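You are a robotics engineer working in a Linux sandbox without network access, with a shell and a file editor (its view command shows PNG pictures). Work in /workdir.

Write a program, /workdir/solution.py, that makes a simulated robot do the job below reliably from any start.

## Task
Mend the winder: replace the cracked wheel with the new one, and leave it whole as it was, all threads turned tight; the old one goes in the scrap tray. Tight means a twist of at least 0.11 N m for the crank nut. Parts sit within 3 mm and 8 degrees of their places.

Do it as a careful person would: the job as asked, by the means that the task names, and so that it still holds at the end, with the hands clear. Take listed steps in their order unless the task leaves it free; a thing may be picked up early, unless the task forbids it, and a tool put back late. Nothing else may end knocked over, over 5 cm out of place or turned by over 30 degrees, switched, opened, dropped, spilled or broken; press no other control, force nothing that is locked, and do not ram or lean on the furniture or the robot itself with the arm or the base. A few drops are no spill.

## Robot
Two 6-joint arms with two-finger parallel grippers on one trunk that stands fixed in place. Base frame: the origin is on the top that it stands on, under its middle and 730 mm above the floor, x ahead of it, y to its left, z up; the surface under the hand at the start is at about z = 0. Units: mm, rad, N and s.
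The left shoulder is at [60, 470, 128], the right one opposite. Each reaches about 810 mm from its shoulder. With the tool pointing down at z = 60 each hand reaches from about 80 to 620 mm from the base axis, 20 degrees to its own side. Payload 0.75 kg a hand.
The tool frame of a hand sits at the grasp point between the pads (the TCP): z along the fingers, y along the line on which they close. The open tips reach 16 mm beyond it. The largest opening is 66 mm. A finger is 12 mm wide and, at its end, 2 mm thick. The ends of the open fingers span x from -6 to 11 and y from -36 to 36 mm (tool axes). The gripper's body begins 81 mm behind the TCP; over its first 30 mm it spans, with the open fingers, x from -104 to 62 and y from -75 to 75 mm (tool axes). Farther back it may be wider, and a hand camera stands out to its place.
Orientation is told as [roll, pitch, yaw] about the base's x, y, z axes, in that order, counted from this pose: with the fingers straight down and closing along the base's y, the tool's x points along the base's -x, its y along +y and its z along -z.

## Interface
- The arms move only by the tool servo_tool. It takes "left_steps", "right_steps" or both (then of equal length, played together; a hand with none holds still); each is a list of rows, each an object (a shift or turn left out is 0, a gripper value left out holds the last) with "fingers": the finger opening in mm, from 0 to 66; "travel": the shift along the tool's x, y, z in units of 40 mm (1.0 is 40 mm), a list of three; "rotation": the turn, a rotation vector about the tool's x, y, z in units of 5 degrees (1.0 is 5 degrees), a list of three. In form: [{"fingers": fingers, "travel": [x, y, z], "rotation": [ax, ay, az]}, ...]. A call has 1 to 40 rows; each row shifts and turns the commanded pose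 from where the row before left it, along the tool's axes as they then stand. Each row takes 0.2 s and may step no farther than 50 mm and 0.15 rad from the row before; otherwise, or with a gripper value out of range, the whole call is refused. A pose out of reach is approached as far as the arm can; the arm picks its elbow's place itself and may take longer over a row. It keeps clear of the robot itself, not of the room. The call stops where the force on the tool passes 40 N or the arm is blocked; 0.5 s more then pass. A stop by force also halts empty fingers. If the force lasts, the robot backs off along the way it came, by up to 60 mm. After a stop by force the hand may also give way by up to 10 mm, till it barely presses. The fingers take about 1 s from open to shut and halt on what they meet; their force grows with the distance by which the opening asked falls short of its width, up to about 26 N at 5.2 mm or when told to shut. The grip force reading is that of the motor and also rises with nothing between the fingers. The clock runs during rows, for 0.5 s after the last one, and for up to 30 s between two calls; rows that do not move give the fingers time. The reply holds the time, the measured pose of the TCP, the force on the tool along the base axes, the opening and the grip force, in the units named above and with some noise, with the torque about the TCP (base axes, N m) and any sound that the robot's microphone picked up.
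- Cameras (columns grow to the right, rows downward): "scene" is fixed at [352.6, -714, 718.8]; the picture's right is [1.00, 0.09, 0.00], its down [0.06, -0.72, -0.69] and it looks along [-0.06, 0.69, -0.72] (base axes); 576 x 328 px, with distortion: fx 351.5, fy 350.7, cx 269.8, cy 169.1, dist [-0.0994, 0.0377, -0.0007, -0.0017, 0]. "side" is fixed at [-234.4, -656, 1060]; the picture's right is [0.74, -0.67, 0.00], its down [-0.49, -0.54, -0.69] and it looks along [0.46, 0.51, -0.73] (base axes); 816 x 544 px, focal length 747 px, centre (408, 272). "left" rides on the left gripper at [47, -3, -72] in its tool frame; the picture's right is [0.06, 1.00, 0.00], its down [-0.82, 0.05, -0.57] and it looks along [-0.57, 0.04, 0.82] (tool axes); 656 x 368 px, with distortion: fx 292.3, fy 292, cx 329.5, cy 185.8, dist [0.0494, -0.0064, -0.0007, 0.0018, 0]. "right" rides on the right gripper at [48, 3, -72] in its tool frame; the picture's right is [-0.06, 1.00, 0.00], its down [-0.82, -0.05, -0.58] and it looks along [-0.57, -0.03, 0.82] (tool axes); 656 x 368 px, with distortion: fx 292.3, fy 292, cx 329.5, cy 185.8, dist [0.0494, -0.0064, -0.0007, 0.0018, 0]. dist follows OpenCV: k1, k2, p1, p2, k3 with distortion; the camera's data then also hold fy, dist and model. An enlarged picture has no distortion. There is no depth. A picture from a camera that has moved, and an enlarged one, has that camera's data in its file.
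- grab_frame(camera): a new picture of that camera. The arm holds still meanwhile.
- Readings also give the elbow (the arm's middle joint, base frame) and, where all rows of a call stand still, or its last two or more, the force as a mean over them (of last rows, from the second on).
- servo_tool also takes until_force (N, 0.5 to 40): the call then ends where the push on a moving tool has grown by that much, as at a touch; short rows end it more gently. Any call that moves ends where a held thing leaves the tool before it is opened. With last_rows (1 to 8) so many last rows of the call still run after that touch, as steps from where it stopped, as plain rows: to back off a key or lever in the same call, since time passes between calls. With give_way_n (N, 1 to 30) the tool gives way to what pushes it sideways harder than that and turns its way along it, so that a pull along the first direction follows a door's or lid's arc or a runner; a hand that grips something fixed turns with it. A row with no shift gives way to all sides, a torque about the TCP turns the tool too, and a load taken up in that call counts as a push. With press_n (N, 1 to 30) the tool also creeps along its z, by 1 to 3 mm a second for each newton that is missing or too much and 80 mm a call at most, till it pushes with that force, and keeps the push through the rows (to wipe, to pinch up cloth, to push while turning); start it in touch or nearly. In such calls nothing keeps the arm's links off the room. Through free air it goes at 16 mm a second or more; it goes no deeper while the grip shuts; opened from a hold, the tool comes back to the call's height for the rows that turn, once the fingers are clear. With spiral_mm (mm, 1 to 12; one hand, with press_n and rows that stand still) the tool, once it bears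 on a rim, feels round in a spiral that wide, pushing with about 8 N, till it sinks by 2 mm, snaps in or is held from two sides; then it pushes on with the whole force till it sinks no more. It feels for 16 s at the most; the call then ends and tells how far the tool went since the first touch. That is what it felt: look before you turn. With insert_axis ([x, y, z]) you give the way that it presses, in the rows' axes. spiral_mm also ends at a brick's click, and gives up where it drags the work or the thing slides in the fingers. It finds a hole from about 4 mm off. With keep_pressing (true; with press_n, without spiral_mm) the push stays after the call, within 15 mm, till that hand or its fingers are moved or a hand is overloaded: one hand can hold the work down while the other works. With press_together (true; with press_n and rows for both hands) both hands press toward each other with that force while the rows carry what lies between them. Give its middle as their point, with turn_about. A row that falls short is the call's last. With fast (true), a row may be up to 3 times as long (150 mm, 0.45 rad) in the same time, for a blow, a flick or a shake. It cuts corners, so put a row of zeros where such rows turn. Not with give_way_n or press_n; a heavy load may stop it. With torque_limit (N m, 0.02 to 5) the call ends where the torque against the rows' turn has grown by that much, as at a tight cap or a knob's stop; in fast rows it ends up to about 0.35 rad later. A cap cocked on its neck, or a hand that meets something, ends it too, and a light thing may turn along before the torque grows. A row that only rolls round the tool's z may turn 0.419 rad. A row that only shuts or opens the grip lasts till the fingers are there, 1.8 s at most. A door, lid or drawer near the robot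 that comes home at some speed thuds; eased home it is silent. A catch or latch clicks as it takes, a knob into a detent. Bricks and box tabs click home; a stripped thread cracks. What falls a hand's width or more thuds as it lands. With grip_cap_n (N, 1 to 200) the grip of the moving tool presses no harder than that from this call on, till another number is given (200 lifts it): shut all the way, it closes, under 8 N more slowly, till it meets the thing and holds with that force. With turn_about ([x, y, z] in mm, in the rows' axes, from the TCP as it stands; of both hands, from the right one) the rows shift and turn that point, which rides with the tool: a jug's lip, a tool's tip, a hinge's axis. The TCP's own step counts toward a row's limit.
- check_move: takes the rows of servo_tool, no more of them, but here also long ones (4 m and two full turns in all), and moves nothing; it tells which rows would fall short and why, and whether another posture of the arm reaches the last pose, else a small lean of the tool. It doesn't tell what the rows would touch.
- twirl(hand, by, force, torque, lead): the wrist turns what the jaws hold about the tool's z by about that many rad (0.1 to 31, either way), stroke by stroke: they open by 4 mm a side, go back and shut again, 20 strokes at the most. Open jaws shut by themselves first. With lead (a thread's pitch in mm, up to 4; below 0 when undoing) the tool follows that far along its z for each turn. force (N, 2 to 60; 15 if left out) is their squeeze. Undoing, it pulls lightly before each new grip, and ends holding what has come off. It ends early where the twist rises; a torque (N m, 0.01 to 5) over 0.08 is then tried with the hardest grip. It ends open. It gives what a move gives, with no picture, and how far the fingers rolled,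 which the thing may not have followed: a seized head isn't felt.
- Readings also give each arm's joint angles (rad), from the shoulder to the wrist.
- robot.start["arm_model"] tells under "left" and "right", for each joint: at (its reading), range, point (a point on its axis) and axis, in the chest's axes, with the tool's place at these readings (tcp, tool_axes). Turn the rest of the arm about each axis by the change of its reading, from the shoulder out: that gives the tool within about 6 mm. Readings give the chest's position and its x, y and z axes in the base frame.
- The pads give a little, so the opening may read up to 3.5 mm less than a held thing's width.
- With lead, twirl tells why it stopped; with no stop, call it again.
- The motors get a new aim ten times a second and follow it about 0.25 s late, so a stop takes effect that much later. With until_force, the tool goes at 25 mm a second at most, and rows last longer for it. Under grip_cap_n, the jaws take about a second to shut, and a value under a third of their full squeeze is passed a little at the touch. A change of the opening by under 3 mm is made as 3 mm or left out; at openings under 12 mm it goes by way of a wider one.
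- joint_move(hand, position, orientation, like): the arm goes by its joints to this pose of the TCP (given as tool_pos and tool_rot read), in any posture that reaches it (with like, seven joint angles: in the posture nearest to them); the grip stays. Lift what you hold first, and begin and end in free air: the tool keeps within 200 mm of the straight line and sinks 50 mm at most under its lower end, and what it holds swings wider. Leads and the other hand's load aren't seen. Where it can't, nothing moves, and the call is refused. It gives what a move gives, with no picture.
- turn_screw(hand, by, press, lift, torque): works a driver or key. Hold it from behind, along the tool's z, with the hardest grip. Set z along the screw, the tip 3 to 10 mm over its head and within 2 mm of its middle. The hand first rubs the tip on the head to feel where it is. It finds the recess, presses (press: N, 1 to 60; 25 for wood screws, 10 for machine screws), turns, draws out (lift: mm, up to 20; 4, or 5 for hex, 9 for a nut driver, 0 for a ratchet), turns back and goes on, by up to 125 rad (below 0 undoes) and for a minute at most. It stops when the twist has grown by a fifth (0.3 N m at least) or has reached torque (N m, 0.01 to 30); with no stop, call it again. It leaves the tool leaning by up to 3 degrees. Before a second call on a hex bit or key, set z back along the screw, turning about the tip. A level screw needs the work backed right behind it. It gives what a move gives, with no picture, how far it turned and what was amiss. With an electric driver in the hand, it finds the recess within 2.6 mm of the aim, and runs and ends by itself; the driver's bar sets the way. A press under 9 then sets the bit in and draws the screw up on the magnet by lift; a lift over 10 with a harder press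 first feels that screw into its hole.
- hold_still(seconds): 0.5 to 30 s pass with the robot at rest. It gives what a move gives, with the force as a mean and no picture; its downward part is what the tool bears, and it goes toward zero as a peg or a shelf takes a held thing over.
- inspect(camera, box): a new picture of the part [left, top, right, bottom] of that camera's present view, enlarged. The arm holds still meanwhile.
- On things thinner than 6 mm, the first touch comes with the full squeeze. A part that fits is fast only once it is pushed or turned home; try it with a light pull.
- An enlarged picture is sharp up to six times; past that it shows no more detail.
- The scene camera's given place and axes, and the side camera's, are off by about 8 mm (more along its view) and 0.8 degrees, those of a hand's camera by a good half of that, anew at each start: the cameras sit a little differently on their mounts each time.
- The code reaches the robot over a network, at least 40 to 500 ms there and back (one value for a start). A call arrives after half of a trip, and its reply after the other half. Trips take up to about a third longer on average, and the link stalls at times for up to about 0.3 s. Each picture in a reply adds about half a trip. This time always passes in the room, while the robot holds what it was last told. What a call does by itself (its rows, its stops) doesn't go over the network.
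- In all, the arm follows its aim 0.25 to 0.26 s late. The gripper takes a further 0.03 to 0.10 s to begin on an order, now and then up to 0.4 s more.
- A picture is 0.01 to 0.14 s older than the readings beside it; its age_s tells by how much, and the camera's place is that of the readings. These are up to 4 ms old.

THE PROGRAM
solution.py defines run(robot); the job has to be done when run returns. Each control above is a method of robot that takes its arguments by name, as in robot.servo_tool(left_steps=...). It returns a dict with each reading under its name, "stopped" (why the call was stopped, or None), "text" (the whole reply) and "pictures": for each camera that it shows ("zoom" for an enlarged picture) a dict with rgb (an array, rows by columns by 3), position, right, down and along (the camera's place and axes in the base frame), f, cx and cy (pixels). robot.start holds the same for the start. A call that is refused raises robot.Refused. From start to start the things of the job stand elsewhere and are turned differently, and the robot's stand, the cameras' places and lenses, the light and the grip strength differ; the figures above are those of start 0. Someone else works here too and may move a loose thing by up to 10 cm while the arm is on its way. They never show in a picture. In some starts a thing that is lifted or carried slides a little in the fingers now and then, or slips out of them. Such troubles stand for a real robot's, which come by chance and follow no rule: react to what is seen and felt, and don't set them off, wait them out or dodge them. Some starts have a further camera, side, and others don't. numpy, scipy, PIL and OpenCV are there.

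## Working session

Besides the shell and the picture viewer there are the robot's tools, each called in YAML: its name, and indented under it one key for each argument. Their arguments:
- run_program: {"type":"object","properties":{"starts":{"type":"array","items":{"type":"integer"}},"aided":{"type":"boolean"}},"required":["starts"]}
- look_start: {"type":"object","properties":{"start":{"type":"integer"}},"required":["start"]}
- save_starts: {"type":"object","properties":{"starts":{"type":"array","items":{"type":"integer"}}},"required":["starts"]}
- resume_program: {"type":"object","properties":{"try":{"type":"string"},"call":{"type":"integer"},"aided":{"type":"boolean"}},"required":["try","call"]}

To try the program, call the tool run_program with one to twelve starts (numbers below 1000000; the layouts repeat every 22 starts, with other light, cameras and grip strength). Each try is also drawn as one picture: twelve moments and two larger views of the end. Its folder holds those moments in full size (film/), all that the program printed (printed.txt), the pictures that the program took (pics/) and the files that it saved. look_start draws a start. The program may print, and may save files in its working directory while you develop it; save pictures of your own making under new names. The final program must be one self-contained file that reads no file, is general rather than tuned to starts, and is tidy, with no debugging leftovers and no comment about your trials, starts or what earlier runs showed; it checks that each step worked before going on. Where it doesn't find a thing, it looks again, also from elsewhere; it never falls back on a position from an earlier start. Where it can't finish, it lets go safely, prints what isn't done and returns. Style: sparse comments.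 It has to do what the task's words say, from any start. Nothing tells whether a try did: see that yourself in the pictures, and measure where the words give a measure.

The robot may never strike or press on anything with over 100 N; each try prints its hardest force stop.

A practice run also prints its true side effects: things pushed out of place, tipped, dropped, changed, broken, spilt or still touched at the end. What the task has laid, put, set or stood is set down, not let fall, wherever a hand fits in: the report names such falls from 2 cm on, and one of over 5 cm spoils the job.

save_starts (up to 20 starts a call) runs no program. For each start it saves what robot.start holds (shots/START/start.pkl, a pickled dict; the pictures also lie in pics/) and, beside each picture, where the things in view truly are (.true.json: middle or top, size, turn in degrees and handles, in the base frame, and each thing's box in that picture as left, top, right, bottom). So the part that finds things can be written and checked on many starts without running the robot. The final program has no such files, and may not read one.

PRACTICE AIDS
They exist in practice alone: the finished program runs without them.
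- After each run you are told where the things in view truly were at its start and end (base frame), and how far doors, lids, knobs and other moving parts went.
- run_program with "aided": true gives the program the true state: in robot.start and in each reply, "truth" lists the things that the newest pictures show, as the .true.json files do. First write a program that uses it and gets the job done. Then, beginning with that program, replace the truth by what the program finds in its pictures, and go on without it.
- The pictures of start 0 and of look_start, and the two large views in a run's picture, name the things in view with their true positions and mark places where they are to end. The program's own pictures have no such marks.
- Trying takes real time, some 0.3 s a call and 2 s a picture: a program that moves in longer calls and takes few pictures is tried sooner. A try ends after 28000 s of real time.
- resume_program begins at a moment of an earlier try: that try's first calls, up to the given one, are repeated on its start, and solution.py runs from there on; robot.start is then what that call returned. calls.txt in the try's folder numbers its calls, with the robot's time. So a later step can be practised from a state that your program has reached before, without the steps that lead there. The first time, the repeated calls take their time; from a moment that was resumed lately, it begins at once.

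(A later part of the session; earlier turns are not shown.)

```bash
cd /workdir && cat src/d_arm.py src/e_world.py
```

```text
# ---------------------------------------------------------------- arms

JOINTS = [0, 1, 3, 4, 5, 6]
TOOL_LENGTH = 200
EASY_REACH = 560
TRUNK_SLOPE = 0.27
LEAST_STEP = 0.0012
# Calibration of an arm: joint offsets, sag of the joints, shift of the base, pose of the camera's mount.
CALIBRATION_SPREAD = np.r_[[0.015] * 3, [0.04] * 3, [0.008] * 6, [3.0] * 3, [0.3] * 3, [0.007] * 3]


def tool_pose(position, yaw, lean=(0, 0)):
    """The tool pointing down; `lean` is how far its back end tips toward x and y."""
    return pose(position, turn([-lean[1], lean[0], 0]) @ turn([0, 0, yaw]) @ DOWN)


def on_grid(T):
    """The robot keeps its commanded place to a tenth of a millimetre."""
    return pose(T[:3, 3].round(1), T[:3, :3])


class Arm:
    def __init__(self, robot, name):
        self.robot, self.name = robot, name
        start = robot.start
        model = start["arm_model"][name]
        chest = pose(start["chest position"], np.array(start["chest axes"]).T)
        self.home = np.array(model["at"])[JOINTS]
        self.limits = np.array(model["range"])[JOINTS]
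        self.pivots = apply(chest, np.array(model["point"])[JOINTS])
        self.axes = unit(np.array(model["axis"])[JOINTS] @ chest[:3, :3].T)
        self.home_tool = chest @ pose(model["tcp"], Rotation.from_matrix(np.array(model["tool_axes"]).T).as_matrix())
        self.shoulder = self.pivots[1]
        self.side = np.sign(self.shoulder[1])
        self.calibration = np.zeros(len(CALIBRATION_SPREAD))
        # A joint trails its command by an offset, plus or minus its play.
        self.lag = np.array([[0, -0.016, -0.013, 0, 0, 0], [0.005, 0.0125, 0.0055, 0.0045, 0.005, 0.006]]).T
        self.lag_cov = np.tile(np.diag([0.004, 0.0015]) ** 2, (6, 1, 1))
        self.held, self.grip = None, EYE
        self.read(start)
        self.lens = View(start["pictures"][name])
        self.mount = inv(self.told) @ self.lens.told
        self.lose_command()

    def chain(self, q):
        """The tool's pose as the robot would read it, and its Jacobian."""
        T, axes, pivots = EYE, [], []
        for axis, pivot, angle in zip(self.axes, self.pivots, q - self.home):
            axes.append(T[:3, :3] @ axis)
            pivots.append(apply(T, pivot))
            R = turn(axis * angle)
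            T = T @ pose(pivot - R @ pivot, R)
        T = T @ self.home_tool
        return T, np.vstack([np.cross(axes, T[:3, 3] - np.array(pivots)).T, np.array(axes).T])

    def tool(self, q=None, calibration=None):
        """The tool's true pose."""
        q = self.q if q is None else q
        c = self.calibration if calibration is None else calibration
        return pose(c[12:15]) @ self.chain(q + c[:6] + c[6:12] * self.chain(q)[1][2] / 300)[0]

    def camera_mount(self, calibration=None):
        return twist((self.calibration if calibration is None else calibration)[15:]) @ self.mount

    def camera(self, calibration=None):
        return self.tool(calibration=calibration) @ self.camera_mount(calibration)

    def solve(self, goal, q, forward):
        scale = np.r_[1, 1, 1, 200, 200, 200]
        for _ in range(40):
            T = forward(q)
            error = np.r_[goal[:3, 3] - T[:3, 3], axis_angle(goal[:3, :3] @ T[:3, :3].T)] * scale
            if np.abs(error).max() < 0.02:
                break
            slope = self.chain(q)[1] * scale[:, None]
            step = np.linalg.solve(slope.T @ slope + 4 * np.eye(6), slope.T @ error)
            q = np.clip(q + step * min(1, 0.3 / np.abs(step).max()), *self.limits.T)
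        return q, np.abs(error).max()

    def read(self, reply):
        self.reply = reply
        told = pose(reply[self.name + "_tool_pos"],
                    Rotation.from_euler("xyz", reply[self.name + "_tool_rot"]).as_matrix() @ DOWN)
        self.told = told
        self.q = self.solve(told, np.array(reply[self.name + "_joint angles"])[JOINTS], lambda q: self.chain(q)[0])[0]
        self.gap = reply[self.name + "_finger_gap"]

    def lose_command(self):
        """After a call that moved by itself, the commanded pose can only be guessed."""
        self.command = self.chain(self.q + self.lag[:, 0])[0]
        self.lag_cov[:, 0, 0] += self.lag[:, 1] ** 2
        self.in_step = False

    def regain_command(self):
        if self.in_step:
            return
        self.command = on_grid(self.chain(self.q + self.lag[:, 0])[0])
        angles = Rotation.from_matrix(self.command[:3, :3] @ DOWN).as_euler("xyz")
        self.read(self.robot.joint_move(hand=self.name, position=self.command[:3, 3].tolist(),
                                        orientation=angles.tolist(), like=self.reply[self.name + "_joint angles"]))
        self.lag[:, 0] = [0, -0.016, -0.013, 0, 0, 0]
        self.lag_cov[:, 0, 0] = 0.004 ** 2
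        self.in_step = True

    def servo(self, rows):
        reply = self.robot.servo_tool(**{self.name + "_steps": rows})
        self.read(reply)
        cut_short = bool(reply["stopped"]) or "out of reach" in reply["text"]
        if cut_short:
            self.lose_command()
        if self.held and not self.holds(self.held):
            raise Trouble(f"the {self.held.name} slipped out of the fingers")
        if cut_short:
            raise Trouble(f"the {self.name} arm was stopped: {reply['stopped'] or 'out of reach'}")

    def holds(self, thing):
        return self.gap > thing.width - 8 and "left the tool" not in (self.reply["stopped"] or "")

    def push(self):
        """How hard the hand is being pushed up."""
        return self.reply[self.name + "_force"][2]

    def twist_felt(self):
        """The torque against a clockwise roll, the wrist's friction included."""
        return -np.dot(self.reply[self.name + "_torque"], self.told[:3, 2])

    def row(self, step):
        self.command = on_grid(self.command @ twist(step))
        return {"travel": (step[:3] / 40).tolist(), "rotation": (np.degrees(step[3:]) / 5).tolist()}

    def rows_to(self, target):
        origin, change = self.command, between(self.command, target)
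        count = int(max(np.linalg.norm(change[:3]) / 48, np.linalg.norm(change[3:]) / 0.145)) + 1
        return [self.row(between(self.command, on_grid(origin @ twist(change * (i + 1) / count))))
                for i in range(count)]

    def follow(self, path, learn=True, urge=0):
        """Take the joints along the path, leading each one by its lag."""
        rows, mark, way = [], self.q.copy(), np.zeros(6)
        for q in path:
            moved = np.abs(q - mark) > LEAST_STEP
            way[moved], mark[moved] = np.sign(q - mark)[moved], q[moved]
            rows += self.rows_to(self.chain(q + self.lag[:, 0] + way * (self.lag[:, 1] + urge))[0])
        rows.append({})
        before = self.q
        for i in range(0, len(rows), 40):
            self.servo(rows[i:i + 40])
        self.lag_cov[:, 0, 0] += 0.0007 ** 2 + (0.004 * np.linalg.norm((self.q - before)[:3])) ** 2
        for j in np.nonzero(learn * (way * (self.q - before) > 0.002))[0]:
            h = np.array([1, way[j]])
            gain = self.lag_cov[j] @ h / (h @ self.lag_cov[j] @ h + 0.003 ** 2)
            self.lag[j] += gain * np.clip((path[-1] - self.q + way * urge)[j], -0.015, 0.015)
            self.lag_cov[j] -= np.outer(gain, h @ self.lag_cov[j])

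    def unpack(self, T):
        """Position, yaw and lean, with the yaw in the range that this wrist covers."""
        back = -T[:3, 2]
        lean = unit(back[:2]) * np.arccos(np.clip(back[2], -1, 1))
        yaw = heading(pose(R=turn([lean[1], -lean[0], 0]) @ T[:3, :3] @ DOWN))
        middle = self.bearing(T)
        return np.r_[T[:3, 3], middle + wrap(yaw - middle), lean]

    def bearing(self, T):
        """The tool's yaw at this place when the wrist is not rolled."""
        return np.arctan2(*(T[1::-1, 3] - self.shoulder[1::-1]))

    def path(self, goals, pace):
        q, here, path = self.q, self.unpack(self.tool()), []
        for goal in goals:
            there = self.unpack(goal)
            change = there - here
            count = int(max(np.linalg.norm(change[:3]) / pace, np.linalg.norm(change[3:]) / 0.11)) + 1
            for point in np.linspace(here, there, count + 1)[1:]:
                q, error = self.solve(tool_pose(point[:3], point[3], point[4:]), q, self.tool)
                if error > 3:
                    raise Trouble(f"the {self.name} hand cannot reach {point[:3].round()}")
                path.append(q)
            here = there
        return path

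    def glide(self, *goals, pace=20, learn=True):
        self.regain_command()
        self.follow(self.path(goals, pace), learn)

    def trim(self, error, point):
        """The joint steps that undo a small error; the sticky shoulder stays if the wrist can make up for it."""
        slope = self.chain(self.q)[1]
        slope[:3] += np.cross(slope[3:].T, self.tool()[:3, :3] @ point).T
        scale = np.r_[1, 1, 1, 20, 20, 20]
        step = np.linalg.lstsq(slope * scale[:, None] * [1, 0, 1, 1, 1, 1], error * scale, rcond=1e-9)[0]
        return step if np.linalg.norm((error - slope @ step)[3:]) < 0.018 else np.linalg.solve(slope, error)

    def settle(self, goal, across=0.8, upright=1.5, point=(0, 0, 12)):
        """Move until a point of the tool is within these distances of where the goal puts it."""
        self.regain_command()
        stuck = np.zeros(6)
        for tries_left in range(8, -1, -1):
            here, before = self.tool(), self.q
            error = np.r_[apply(goal, point) - apply(here, point), axis_angle(goal[:3, :3] @ here[:3, :3].T)]
            aligned = np.linalg.norm(error[3:]) < 0.03
            slack = 0 if tries_left else 3
            if aligned and np.hypot(*error[:2]) < across + slack and abs(error[2]) < upright + slack:
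                say('settled in', 8 - tries_left, error[:3].round(1), (error[3:] * 1e3).round())  # dev
                return
            if not aligned or np.linalg.norm(error[:3]) > 7:
                self.glide(goal, pace=8)
                continue
            step = self.trim(error, point)
            stuck *= stuck * step > 0
            self.follow([before + step], urge=0.003 * np.abs(stuck))
            stuck = (stuck + np.sign(step)) * (np.abs(step) > LEAST_STEP) * (np.abs(self.q - before) < 0.0015)
        raise Trouble(f"the {self.name} hand does not get to its place")

    def eased(self, T):
        """The pose, moved off the trunk and leaned toward the shoulder as far as is needed to reach it."""
        T = flat(x=self.crowding(T)) @ T
        point = self.unpack(T)
        toward = unit(self.shoulder[:2] - point[:2])
        while self.stretch(T) > EASY_REACH + 15 and np.linalg.norm(point[4:]) < 0.9:
            point[4:] += 0.02 * toward
            T = tool_pose(point[:3], point[3], point[4:])
        return T

    def stretch(self, T):
        return np.linalg.norm(apply(T, [0, 0, -TOOL_LENGTH]) - self.shoulder)

    def crowding(self, T):
        """How far the wrist lies behind the line that keeps the arm off the trunk."""
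        x, y, _ = apply(T, [0, 0, -TOOL_LENGTH]) - self.shoulder
        return max(-TRUNK_SLOPE * y * self.side - x, 0)

    def strain(self, T):
        """Zero where the arm takes this pose with ease."""
        return (max(self.stretch(T) - EASY_REACH, 0) + 2 * self.crowding(T)
                + 200 * max(abs(self.unpack(T)[3] - self.bearing(T)) - 2.85, 0))

    def fingers(self, opening):
        self.servo([{"fingers": float(opening)}, {}])

    def rolled(self):
        """How far the wrist is turned from its middle, anticlockwise as seen from above."""
        return self.q[5] * np.sign(-self.axes[5] @ self.home_tool[:3, 2])

    def roll(self, angle, rise=0.0, opening=None):
        self.regain_command()
        count = int(abs(angle) / 0.41) + 1
        rises = np.diff(np.linspace(0, rise, count + 1).round(1))
        rows = [self.row(-np.array([0, 0, up, 0, 0, angle / count])) for up in rises]
        self.servo(([{"fingers": opening}] if opening else []) + rows + [{}])

    def picture(self, box=None):
        if box is None:
            reply = self.robot.grab_frame(camera=self.name)
        else:
            reply = self.robot.inspect(camera=self.name, box=[int(v) for v in box])
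        if self.name + "_tool_pos" in reply:
            self.read(reply)
        view = View(reply["pictures"][self.name if box is None else "zoom"])
        view.hide_fingers(self.camera_mount(), self.gap)
        return view

    def close_up(self, points):
        return self.picture(zoom_box(self.lens, apply(inv(self.camera()), points)))

    def find_mount(self):
        """Measure where the camera sits on the hand by the outline of the fingers."""
        view = self.picture((120, 50, 540, 286))
        view.clear[:] = 1
        expected = inv(view.told) @ self.told
        fits = [fit_edges(view, finger_model(self.gap), expected, spread(6, 6, 0.003, 0.003),
                          start=expected @ flat(x, y), reach=6) for x in (-7, 0, 7) for y in (-5, 0, 5)]
        best = max(fits, key=lambda fit: fit.count)
        report('mount', best); say('mount', inv(expected)[:3, 3], inv(best.pose)[:3, 3])  # dev
        if best.share > 0.7:
            self.mount = inv(best.pose)
        return best.share > 0.7


# ---------------------------------------------------------------- what is known

class Thing:
    """`patterns` find it in a wide view; a part is gripped over `width`, with the fingertips at `pinch`."""

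    def __init__(self, name, model, patterns=(), yaws=(0.0,), width=0, pinch=(0, 0, 0), seat=0):
        self.name, self.model, self.patterns, self.yaws = name, model, patterns, yaws
        self.width, self.pinch, self.seat = width, pinch, seat
        self.pose = None
        points = grid(*[np.arange(-60, 61, 5.0)] * 2)
        points = np.c_[points, np.zeros(len(points))]
        self.sole = points[model.distance(points) < 0.6]

    def hold(self, yaw, lean=0.0):
        """The tool's pose in the part's frame; it leans about the line on which the fingers close."""
        return flat(*self.pinch, yaw) @ pose(R=DOWN @ turn([0, lean, 0])) @ flat(-2 * (self.width > 30), 0, -16)

    def corners(self):
        return apply(self.pose, self.model.corners())


class World:
    """A Kalman filter over the poses of the things and the calibration of the arms."""

    def __init__(self, arms, things):
        self.arms, self.things = arms, things
        sizes = [len(CALIBRATION_SPREAD)] * len(arms) + [6] * len(things)
        self.slot = {item: slice(end - size, end) for item, size, end in zip(arms + things, sizes, np.cumsum(sizes))}
        self.cov = np.zeros((sum(sizes), sum(sizes)))
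        self.last_posture = {arm: arm.q for arm in arms}
        for arm in arms:
            self.loosen(arm, np.diag(CALIBRATION_SPREAD ** 2))

    def loosen(self, item, cov):
        slot = self.slot[item]
        self.cov[slot, slot][:len(cov), :len(cov)] += cov

    def put(self, thing, T, cov):
        thing.pose = T
        self.cov[self.slot[thing], :] = self.cov[:, self.slot[thing]] = 0
        self.loosen(thing, cov)

    def placed(self, without=None):
        return [(thing.model, thing.pose) for thing in self.things if thing.pose is not None and thing is not without]

    def scene(self, arm, without=None):
        to_camera = inv(arm.camera())
        held = [] if arm.held in (None, without) else [(arm.held.model, arm.tool() @ arm.grip)]
        return [(model, to_camera @ T) for model, T in self.placed(without) + held]

    def room(self, points, without=None):
        return np.min([model.distance(apply(inv(T), points)) for model, T in self.placed(without)], 0)

    def resting(self, thing, x, y, yaw):
        """The pose in which a part would lie here: on the lowest plane over what is under it."""
        points = apply(flat(x, y, 0, yaw), thing.sole)[:, :2]
        middle = points.mean(0)
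        a, b, c = linprog([0, 0, 1], -np.c_[points - middle, np.ones(len(points))],
                          -surface(self.placed(thing), points), bounds=[(-0.6, 0.6)] * 2 + [(0, None)]).x
        return pose((x, y, c + np.dot([a, b], [x, y] - middle)), turn(np.arctan([b, -a, 0])) @ turn([0, 0, yaw]))

    def expect(self, arm, thing):
        """The thing's pose in the camera, and how that changes with the filter's state."""
        moved = np.linalg.norm(arm.q - self.last_posture[arm])
        self.last_posture[arm] = arm.q
        self.loosen(arm, np.eye(6) * (0.003 * min(moved, 0.7)) ** 2)
        expected = inv(arm.camera()) @ thing.pose
        slope = np.zeros((6, len(self.cov)))
        slope[:, self.slot[thing]] = np.eye(6)
        for i, nudge in enumerate(np.diag(CALIBRATION_SPREAD * 1e-3)):
            nudged = inv(arm.camera(arm.calibration + nudge)) @ thing.pose
            slope[:, self.slot[arm].start + i] = between(expected, nudged) / nudge[i]
        return expected, slope, slope @ self.cov @ slope.T + spread(0.1, 0.1, 0.0005, 0.0005)

    def correct(self, arm, thing, fit):
        for last in (False, True):
            expected, slope, cov = self.expect(arm, thing)
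            gain = self.cov @ slope.T @ np.linalg.inv(cov)
            change = gain @ between(expected, fit.pose)
            for each in self.arms:
                each.calibration = each.calibration + change[self.slot[each]]
            for each in self.things:
                if each.pose is not None:
                    each.pose = each.pose @ twist(change[self.slot[each]])
            if last:
                self.cov -= gain @ (cov - fit.cov) @ gain.T

    def observe(self, arm, view, thing, reach=5, least=0.55, places=()):
        """Fit the thing in the picture, and learn from a good fit."""
        expected, _, cov = self.expect(arm, thing)
        starts = [inv(arm.camera()) @ place for place in places]
        fit = best_fit(view, thing.model, expected, cov, self.scene(arm, thing), reach, starts)
        report(thing.name, fit)  # dev
        if fit.share < least or fit.count < 20:
            return False
        self.correct(arm, thing, fit)
        say('   ', thing.name, p6(thing.pose), '| tool', p6(arm.tool()))  # dev
        return True

    def observe_held(self, arm, view, cov, reach, least=0.55):
        expected = inv(arm.camera_mount()) @ arm.grip
        fit = best_fit(view, arm.held.model, expected, cov, self.scene(arm, arm.held), reach)
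        report('held ' + arm.held.name, fit)  # dev
        if fit.share < least or fit.count < 20:
            return False
        arm.grip = arm.camera_mount() @ fit.pose
        say('    grip', p6(inv(arm.grip)))  # dev
        return True
```

```bash
cd /workdir && cat -n src/f_work.py
```

```text
     1	# ---------------------------------------------------------------- looking, moving and handling
     2	
     3	ALL_ROUND = np.radians(np.arange(-180, 180, 10))
     4	
     5	
     6	def leeway(T, across=4):
     7	    """How far a part that is thought to lie like this may differ."""
     8	    on_level_ground = tilt(T) < 0.015 and T[2, 3] < TRAY_FLOOR + 3
     9	    return spread(across, 1, 0.004, 0.1) if on_level_ground else spread(across, 2.5, 0.06, 0.1)
    10	
    11	
    12	def levelled(T):
    13	    return flat(*T[:3, 3], heading(T)) if tilt(T) < 0.06 else T
    14	
    15	
    16	class Workplace:
    17	    def __init__(self, robot):
    18	        self.robot = robot
    19	        self.left, self.right = self.arms = [Arm(robot, "left"), Arm(robot, "right")]
    20	        self.board = Thing("board", board_model())
    21	        self.winder = Thing("winder", winder_model("yellow"),
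    22	                            [(26, 190, hue_of("plate", "yellow", "red"), slab(65, -175, 75, 35)),
    23	                             (42, 80, hue_of("yellow", "wood"), disc(50, 75))], ALL_ROUND)
    24	        self.tray = Thing("tray", tray_model(), [(34, 150, blueness, slab(80, -80, 80, 20))],
    25	                          np.radians(np.arange(-45, 45, 5)))
    26	        self.nut = Thing("nut", nut_model(), [(10, 26, hue_of("brass"), disc(12, 25))],
    27	                         width=26, pinch=(0, 0, 3.5), seat=THREAD_END)
    28	        self.crank = Thing("crank", crank_model(), [(8, 75, hue_of("wood", "plate"), slab(16, -17, 60, 14))],
    29	                           ALL_ROUND, 32, (0, 8, 2), CRANK_SEAT)
    30	        wheel = dict(width=40, pinch=(0, 0, 15.5), seat=WHEEL_SEAT)
    31	        self.old_wheel = Thing("cracked wheel", wheel_model("yellow"),
    32	                               [(12, 76, hue_of("yellow"), disc(50, 75))], **wheel)
    33	        self.new_wheel = Thing("new wheel", wheel_model("white"),
    34	                               [(12, 76, brightness, disc(50, 75)), (10, 60, darkness, rim(50, 57))], **wheel)
    35	        self.world = World(self.arms, [self.board, self.winder, self.tray, self.nut, self.crank,
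    36	                                       self.old_wheel, self.new_wheel])
    37	        self.mounted = [self.old_wheel, self.crank, self.nut]
    38	        self.active = None
    39	
    40	    # ------------------------------------------------------------ places and ways
    41	
    42	    def on_winder(self, x=0, y=0, z=0, yaw=0):
    43	        return flat(*self.winder.pose[:2, 3], 0, heading(self.winder.pose)) @ flat(x, y, z, yaw)
    44	
    45	    def over_axle(self, z, yaw, x=0, y=0):
    46	        return self.on_winder(x, y) @ tool_pose((0, 0, z), yaw)
    47	
    48	    def off_axle(self, T):
    49	        return np.linalg.norm(T[:2, 3] - self.winder.pose[:2, 3])
    50	
    51	    def headroom(self, arm, a, b):
    52	        """The height of the TCP at which the hand and its load clear all that stands between two points."""
    53	        points = np.vstack([apply(T, model.corners()) for model, T in self.world.placed()])
    54	        along = np.clip((points[:, :2] - a) @ (b - a) / ((b - a) @ (b - a) + 1e-9), 0, 1)
    55	        near = np.linalg.norm(points[:, :2] - a - along[:, None] * (b - a), axis=1) < 75
    56	        below = max(16, arm.grip[2, 3] if arm.held else 0)
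    57	        return max(points[near, 2].max(initial=0) + 15, 78) + below
    58	
    59	    def clear_of(self, arm, T):
    60	        return raised(T, max(self.headroom(arm, T[:2, 3], T[:2, 3]) - T[2, 3], 0))
    61	
    62	    def move(self, arm, goal):
    63	        here = arm.tool()
    64	        height = self.headroom(arm, here[:2, 3], goal[:2, 3])
    65	        way = [arm.eased(raised(T, height - T[2, 3])) for T in (here, goal) if T[2, 3] < height - 3]
    66	        if np.linalg.norm(here[:2, 3] - goal[:2, 3]) < 10 and abs(between(here, goal)[5]) < 0.2:
    67	            way = []
    68	        arm.glide(*way, goal, pace=22 if arm.held else 35)
    69	
    70	    def rest(self, arm):
    71	        self.move(arm, tool_pose((125, 290 * arm.side, 105), -QUARTER * arm.side))
    72	
    73	    def travel(self, arm, goal):
    74	        """One arm works at a time; the other waits at its own side."""
    75	        if self.active not in (None, arm):
    76	            self.rest(self.active)
    77	        self.active = arm
    78	        self.move(arm, goal)
    79	
    80	    # ------------------------------------------------------------ looking
    81	
    82	    def look(self, arm, thing, **options):
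    83	        view = arm.close_up(thing.corners()) if thing in (self.nut, self.crank) else arm.picture()
    84	        return self.world.observe(arm, view, thing, **options)
    85	
    86	    def winder_moved(self, before):
    87	        for part in self.mounted:
    88	            if part.pose is not None:
    89	                part.pose = self.winder.pose @ inv(before) @ part.pose
    90	
    91	    def look_at_winder(self, arm, slide=2.0):
    92	        before, view = self.winder.pose, arm.picture()
    93	        for doubt in (slide, 8):
    94	            self.world.loosen(self.winder, spread(doubt, 0, 0, doubt / 100))
    95	            if self.world.observe(arm, view, self.winder, 4 + 2 * doubt):
    96	                return self.winder_moved(before)
    97	        raise Trouble("the winder is not where it stood")
    98	
    99	    def check_grip(self, arm, turn_doubt=0.03):
   100	        for doubt in (1, 3):
   101	            view = arm.close_up(apply(arm.tool() @ arm.grip, arm.held.model.corners()))
   102	            if self.world.observe_held(arm, view, spread(1.5, 1.5, 0.04, turn_doubt) * doubt ** 2, 3.5 * doubt):
   103	                return view
   104	        raise Trouble(f"the {arm.held.name} is not held as it should be")
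   105	
   106	    def views(self, arm, thing, height):
   107	        """Pictures round the thing's last place and then all over the arm's side of the table."""
   108	        spots = [thing.pose[:2, 3] + shift for shift in ((0, 0), (0, 90), (0, -90), (-90, 0), (60, 0))]
   109	        for x, y in spots + list(grid([210, 360], np.array([0, 150, 300]) * arm.side)):
   110	            spot = np.array([min(x, self.winder.pose[0, 3] + 70), y + 35 * arm.side])
   111	            spot *= max(1, (TRUNK_CLEARANCE + 10) / np.linalg.norm(spot))
   112	            goal = arm.eased(self.clear_of(arm, tool_pose((*spot, height), -QUARTER * arm.side)))
   113	            if arm.strain(goal) > 30 or spot[1] * arm.side < -120:
   114	                continue
   115	            self.travel(arm, goal)
   116	            yield arm.picture(), (x, y)
   117	        raise Trouble(f"the {thing.name} was not found")
   118	
   119	    def likely_places(self, arm, view, thing, centre, yaws):
   120	        places = match_patterns([(view, arm.camera())], thing.patterns, centre, 170, yaws)
   121	        say('candidates', np.round(places, 2).tolist())  # dev
   122	        return [place[1:] for place in places if place[0] > 0.25]
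   123	
   124	    def find_fixture(self, arm, thing, doubt):
   125	        """Find the winder or the tray, which stand level."""
   126	        before = thing.pose
   127	        self.world.loosen(thing, spread(doubt, 0, 0, doubt / 200))
   128	        for view, centre in self.views(arm, thing, 220 if thing is self.winder else 175):
   129	            for yaws in (heading(before) + np.radians(np.arange(-20, 21, 4)), thing.yaws):
   130	                for x, y, yaw in self.likely_places(arm, view, thing, centre, yaws)[:1]:
   131	                    place = flat(x, y, before[2, 3], yaw)
   132	                    if np.hypot(*between(before, place)[:2]) > 50 or abs(between(before, place)[5]) > 0.25:
   133	                        self.world.put(thing, place, spread(20, 0.01, 1e-4, 0.12))
   134	                    if self.world.observe(arm, view, thing, 22, 0.5, [place]):
   135	                        return self.winder_moved(before) if thing is self.winder else None
   136	                    thing.pose = before
   137	
   138	    def find_part(self, arm, thing):
   139	        last = thing.pose
   140	        for view, centre in self.views(arm, thing, 175):
   141	            eye, height = arm.camera()[:3, 3], thing.patterns[0][0]
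   142	            guesses = []
   143	            for x, y, yaw in self.likely_places(arm, view, thing, centre, thing.yaws):
   144	                seen, z = np.array([x, y]), 0
   145	                for _ in range(3):
   146	                    spot = seen + (eye[:2] - seen) * z / (eye[2] - height)
   147	                    z = np.median(surface(self.world.placed(thing), apply(flat(*spot, 0, yaw), thing.sole)[:, :2]))
   148	                lying = self.world.resting(thing, *spot, yaw)
   149	                guesses += [lying] + ([flat(*spot, z, yaw)] if tilt(lying) > 0.01 else [])
   150	                if self.off_axle(lying) < 25:
   151	                    guesses.insert(0, flat(*self.winder.pose[:2, 3], thing.seat, yaw))
   152	            for guess in guesses:
   153	                self.world.put(thing, guess, leeway(guess, 8))
   154	                small = thing in (self.nut, self.crank)
   155	                if self.world.observe(arm, arm.close_up(thing.corners()) if small else view, thing, 10, 0.6):
   156	                    return
   157	            thing.pose = last
   158	
   159	    # ------------------------------------------------------------ handling
   160	
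   161	    def best_hold(self, arm, thing, holds, yaw):
   162	        """The hold that leaves the hand most room, strains the arm least and is nearest to this yaw."""
   163	        points = hand_points(thing.width + 16)
   164	        margin = np.where(points[:, 2] < -70, 25, 10)
   165	
   166	        def cost(hold):
   167	            T = thing.pose @ hold
   168	            crowding = np.maximum(margin - self.world.room(apply(T, points), thing), 0).sum()
   169	            return crowding + arm.strain(T) + arm.strain(raised(T, 55)) + abs(arm.unpack(T)[3] - yaw) + 10 * tilt(hold)
   170	
   171	        return min(holds, key=cost)
   172	
   173	    def pick(self, arm, thing, holds, yaw, orient=None):
   174	        """Take a part with one of these holds, looking at it again until it is right under the hand."""
   175	        arm.fingers(thing.width + 16)
   176	        for _ in range(5):
   177	            before = levelled(thing.pose)
   178	            hold = self.best_hold(arm, thing, holds, yaw)
   179	            above = raised(before @ hold, 50)
   180	            self.travel(arm, above)
   181	            self.world.put(thing, thing.pose, leeway(thing.pose))
   182	            if not self.look(arm, thing, reach=8, least=0.5):
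   183	                self.find_part(arm, thing)
   184	                continue
   185	            if orient:
   186	                orient(arm)
   187	            goal = levelled(thing.pose) @ self.best_hold(arm, thing, holds, arm.unpack(above)[3])
   188	            shift = between(above, raised(goal, 50))
   189	            if np.linalg.norm(shift[:3]) < 12 and abs(shift[5]) < 0.8:
   190	                break
   191	        else:
   192	            raise Trouble(f"the {thing.name} does not keep still")
   193	        arm.settle(raised(goal, 18), 1.5, 3)
   194	        arm.settle(goal, 1, 1)
   195	        say('pick', between(goal, arm.tool()))  # dev
   196	        arm.fingers(0)
   197	        if abs(arm.gap - thing.width + 1.5) > 4:
   198	            raise Trouble(f"the fingers missed the {thing.name}")
   199	        self.carry(arm, thing, inv(arm.tool()) @ levelled(thing.pose))
   200	        self.lift(arm)
   201	
   202	    def carry(self, arm, thing, grip):
   203	        arm.held, arm.grip, thing.pose = thing, grip, None
   204	        arm.grip[1, 3] = 0
   205	        arm.lag_cov[1:3, 0, 0] += 0.003 ** 2
   206	        if thing in self.mounted:
   207	            self.mounted.remove(thing)
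   208	
   209	    def lift(self, arm):
   210	        """Straight up, and slowly, until the load is off the stud or the ground."""
   211	        load = arm.tool() @ arm.grip
   212	        rise = 20
   213	        if self.off_axle(load) < 15:
   214	            rise = STUD_TOP + 12 - load[2, 3]
   215	            self.world.loosen(self.winder, spread(2, 0, 0, 0.02))
   216	        if rise > 0:
   217	            arm.glide(raised(arm.tool(), rise), pace=4.5, learn=False)
   218	
   219	    def let_go(self, arm):
   220	        thing, arm.held = arm.held, None
   221	        self.world.put(thing, levelled(arm.tool() @ arm.grip), spread(2, 2, 0.03, 0.05))
   222	        arm.fingers(thing.width + 13)
   223	        arm.lag_cov[1:3, 0, 0] += 0.003 ** 2
   224	        arm.glide(raised(arm.tool(), 50), pace=12)
   225	
   226	    def height_over(self, arm, seat):
   227	        return (arm.tool() @ arm.grip)[2, 3] - seat[2, 3]
   228	
   229	    def set_down(self, arm, place):
   230	        self.travel(arm, raised(place @ inv(arm.grip), 35))
   231	        self.check_grip(arm)
   232	        goal = place @ inv(arm.grip)
   233	        arm.settle(raised(goal, 8), 3, 2.5)
   234	        for depth in (1.5, 4):
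   235	            arm.glide(raised(goal, -depth), pace=3, learn=False)
   236	            if self.height_over(arm, place) < 1 or arm.push() > 5:
   237	                break
   238	        say('set down', p6(arm.tool() @ arm.grip), arm.push())  # dev
   239	        thing = arm.held
   240	        self.let_go(arm)
   241	        thing.pose = self.world.resting(thing, *thing.pose[:2, 3], heading(thing.pose))
   242	
   243	    def park(self, arm, spots, other_arm=None):
   244	        """Set the load down at the best of these spots: roomy, level, within reach and near the winder."""
   245	        thing, now = arm.held, arm.tool() @ arm.grip
   246	
   247	        def place_at(spot):
   248	            roll = wrap(arm.unpack(arm.tool())[3] - arm.bearing(flat(*spot)))
   249	            place = flat(*spot, 0, heading(now) + np.clip(roll, -2.3, 2.3) - roll)
   250	            heights = surface(self.world.placed(), apply(place, thing.sole)[:, :2])
   251	            return raised(place, heights.max()), np.ptp(heights)
   252	
   253	        def cost(spot):
   254	            place, uneven = place_at(spot)
   255	            ground = apply(flat(*spot, 10, heading(place)), thing.sole)
   256	            room = self.world.room(ground, self.board).min()
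   257	            crowding = 0.3 * max(35 - room, 0) + 4 * max(10 - room, 0) + max(16 - self.world.room(ground).min(), 0)
   258	            strain = sum(a.strain(tool_pose((*spot, 30), -QUARTER * a.side)) for a in (arm, other_arm) if a)
   259	            return 2 * uneven + crowding + strain + 0.02 * self.off_axle(place)
   260	
   261	        self.set_down(arm, place_at(min(spots, key=cost))[0])
   262	
   263	    def put_aside(self, arm):
   264	        self.park(arm, grid(np.arange(110, 250, 15), np.arange(150, 330, 20) * arm.side))
   265	
   266	    def slip_on(self, arm, seat, entry, play):
   267	        """Lower the held part onto its seat; where it catches, lift it and try a little to the side."""
   268	        for shift in np.vstack([np.zeros((2, 2)), ring(play, 5)[0], ring(2 * play, 6)[0]]):
   269	            goal = seat @ flat(*shift) @ inv(arm.grip)
   270	            arm.settle(raised(goal, entry + 3), play / 2, 1.5, arm.grip[:3, 3])
   271	            height, pushes = self.height_over(arm, seat), 0
   272	            for _ in range(15):
   273	                wanted = max(height - (5 if entry - height < 10 else 9), -1.5)
   274	                pushes += wanted < -1
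   275	                arm.glide(raised(goal, wanted), pace=2, learn=False)
   276	                height = self.height_over(arm, seat)
   277	                say('slip', p6(inv(seat) @ arm.tool() @ arm.grip), 'wanted', round(wanted, 1), arm.reply[arm.name + '_force'])  # dev
   278	                if height < 0 or pushes > 1 or (height > wanted + 1.5 and arm.push() > 4):
   279	                    break
   280	            if height < 2.5:
   281	                return
   282	            arm.glide(raised(goal, height + 5), learn=False)
   283	            entry = height
   284	            self.check_grip(arm, 0.002 if arm.held is not self.crank else 0.03)
   285	        raise Trouble(f"the {arm.held.name} does not go on")
   286	
   287	
```

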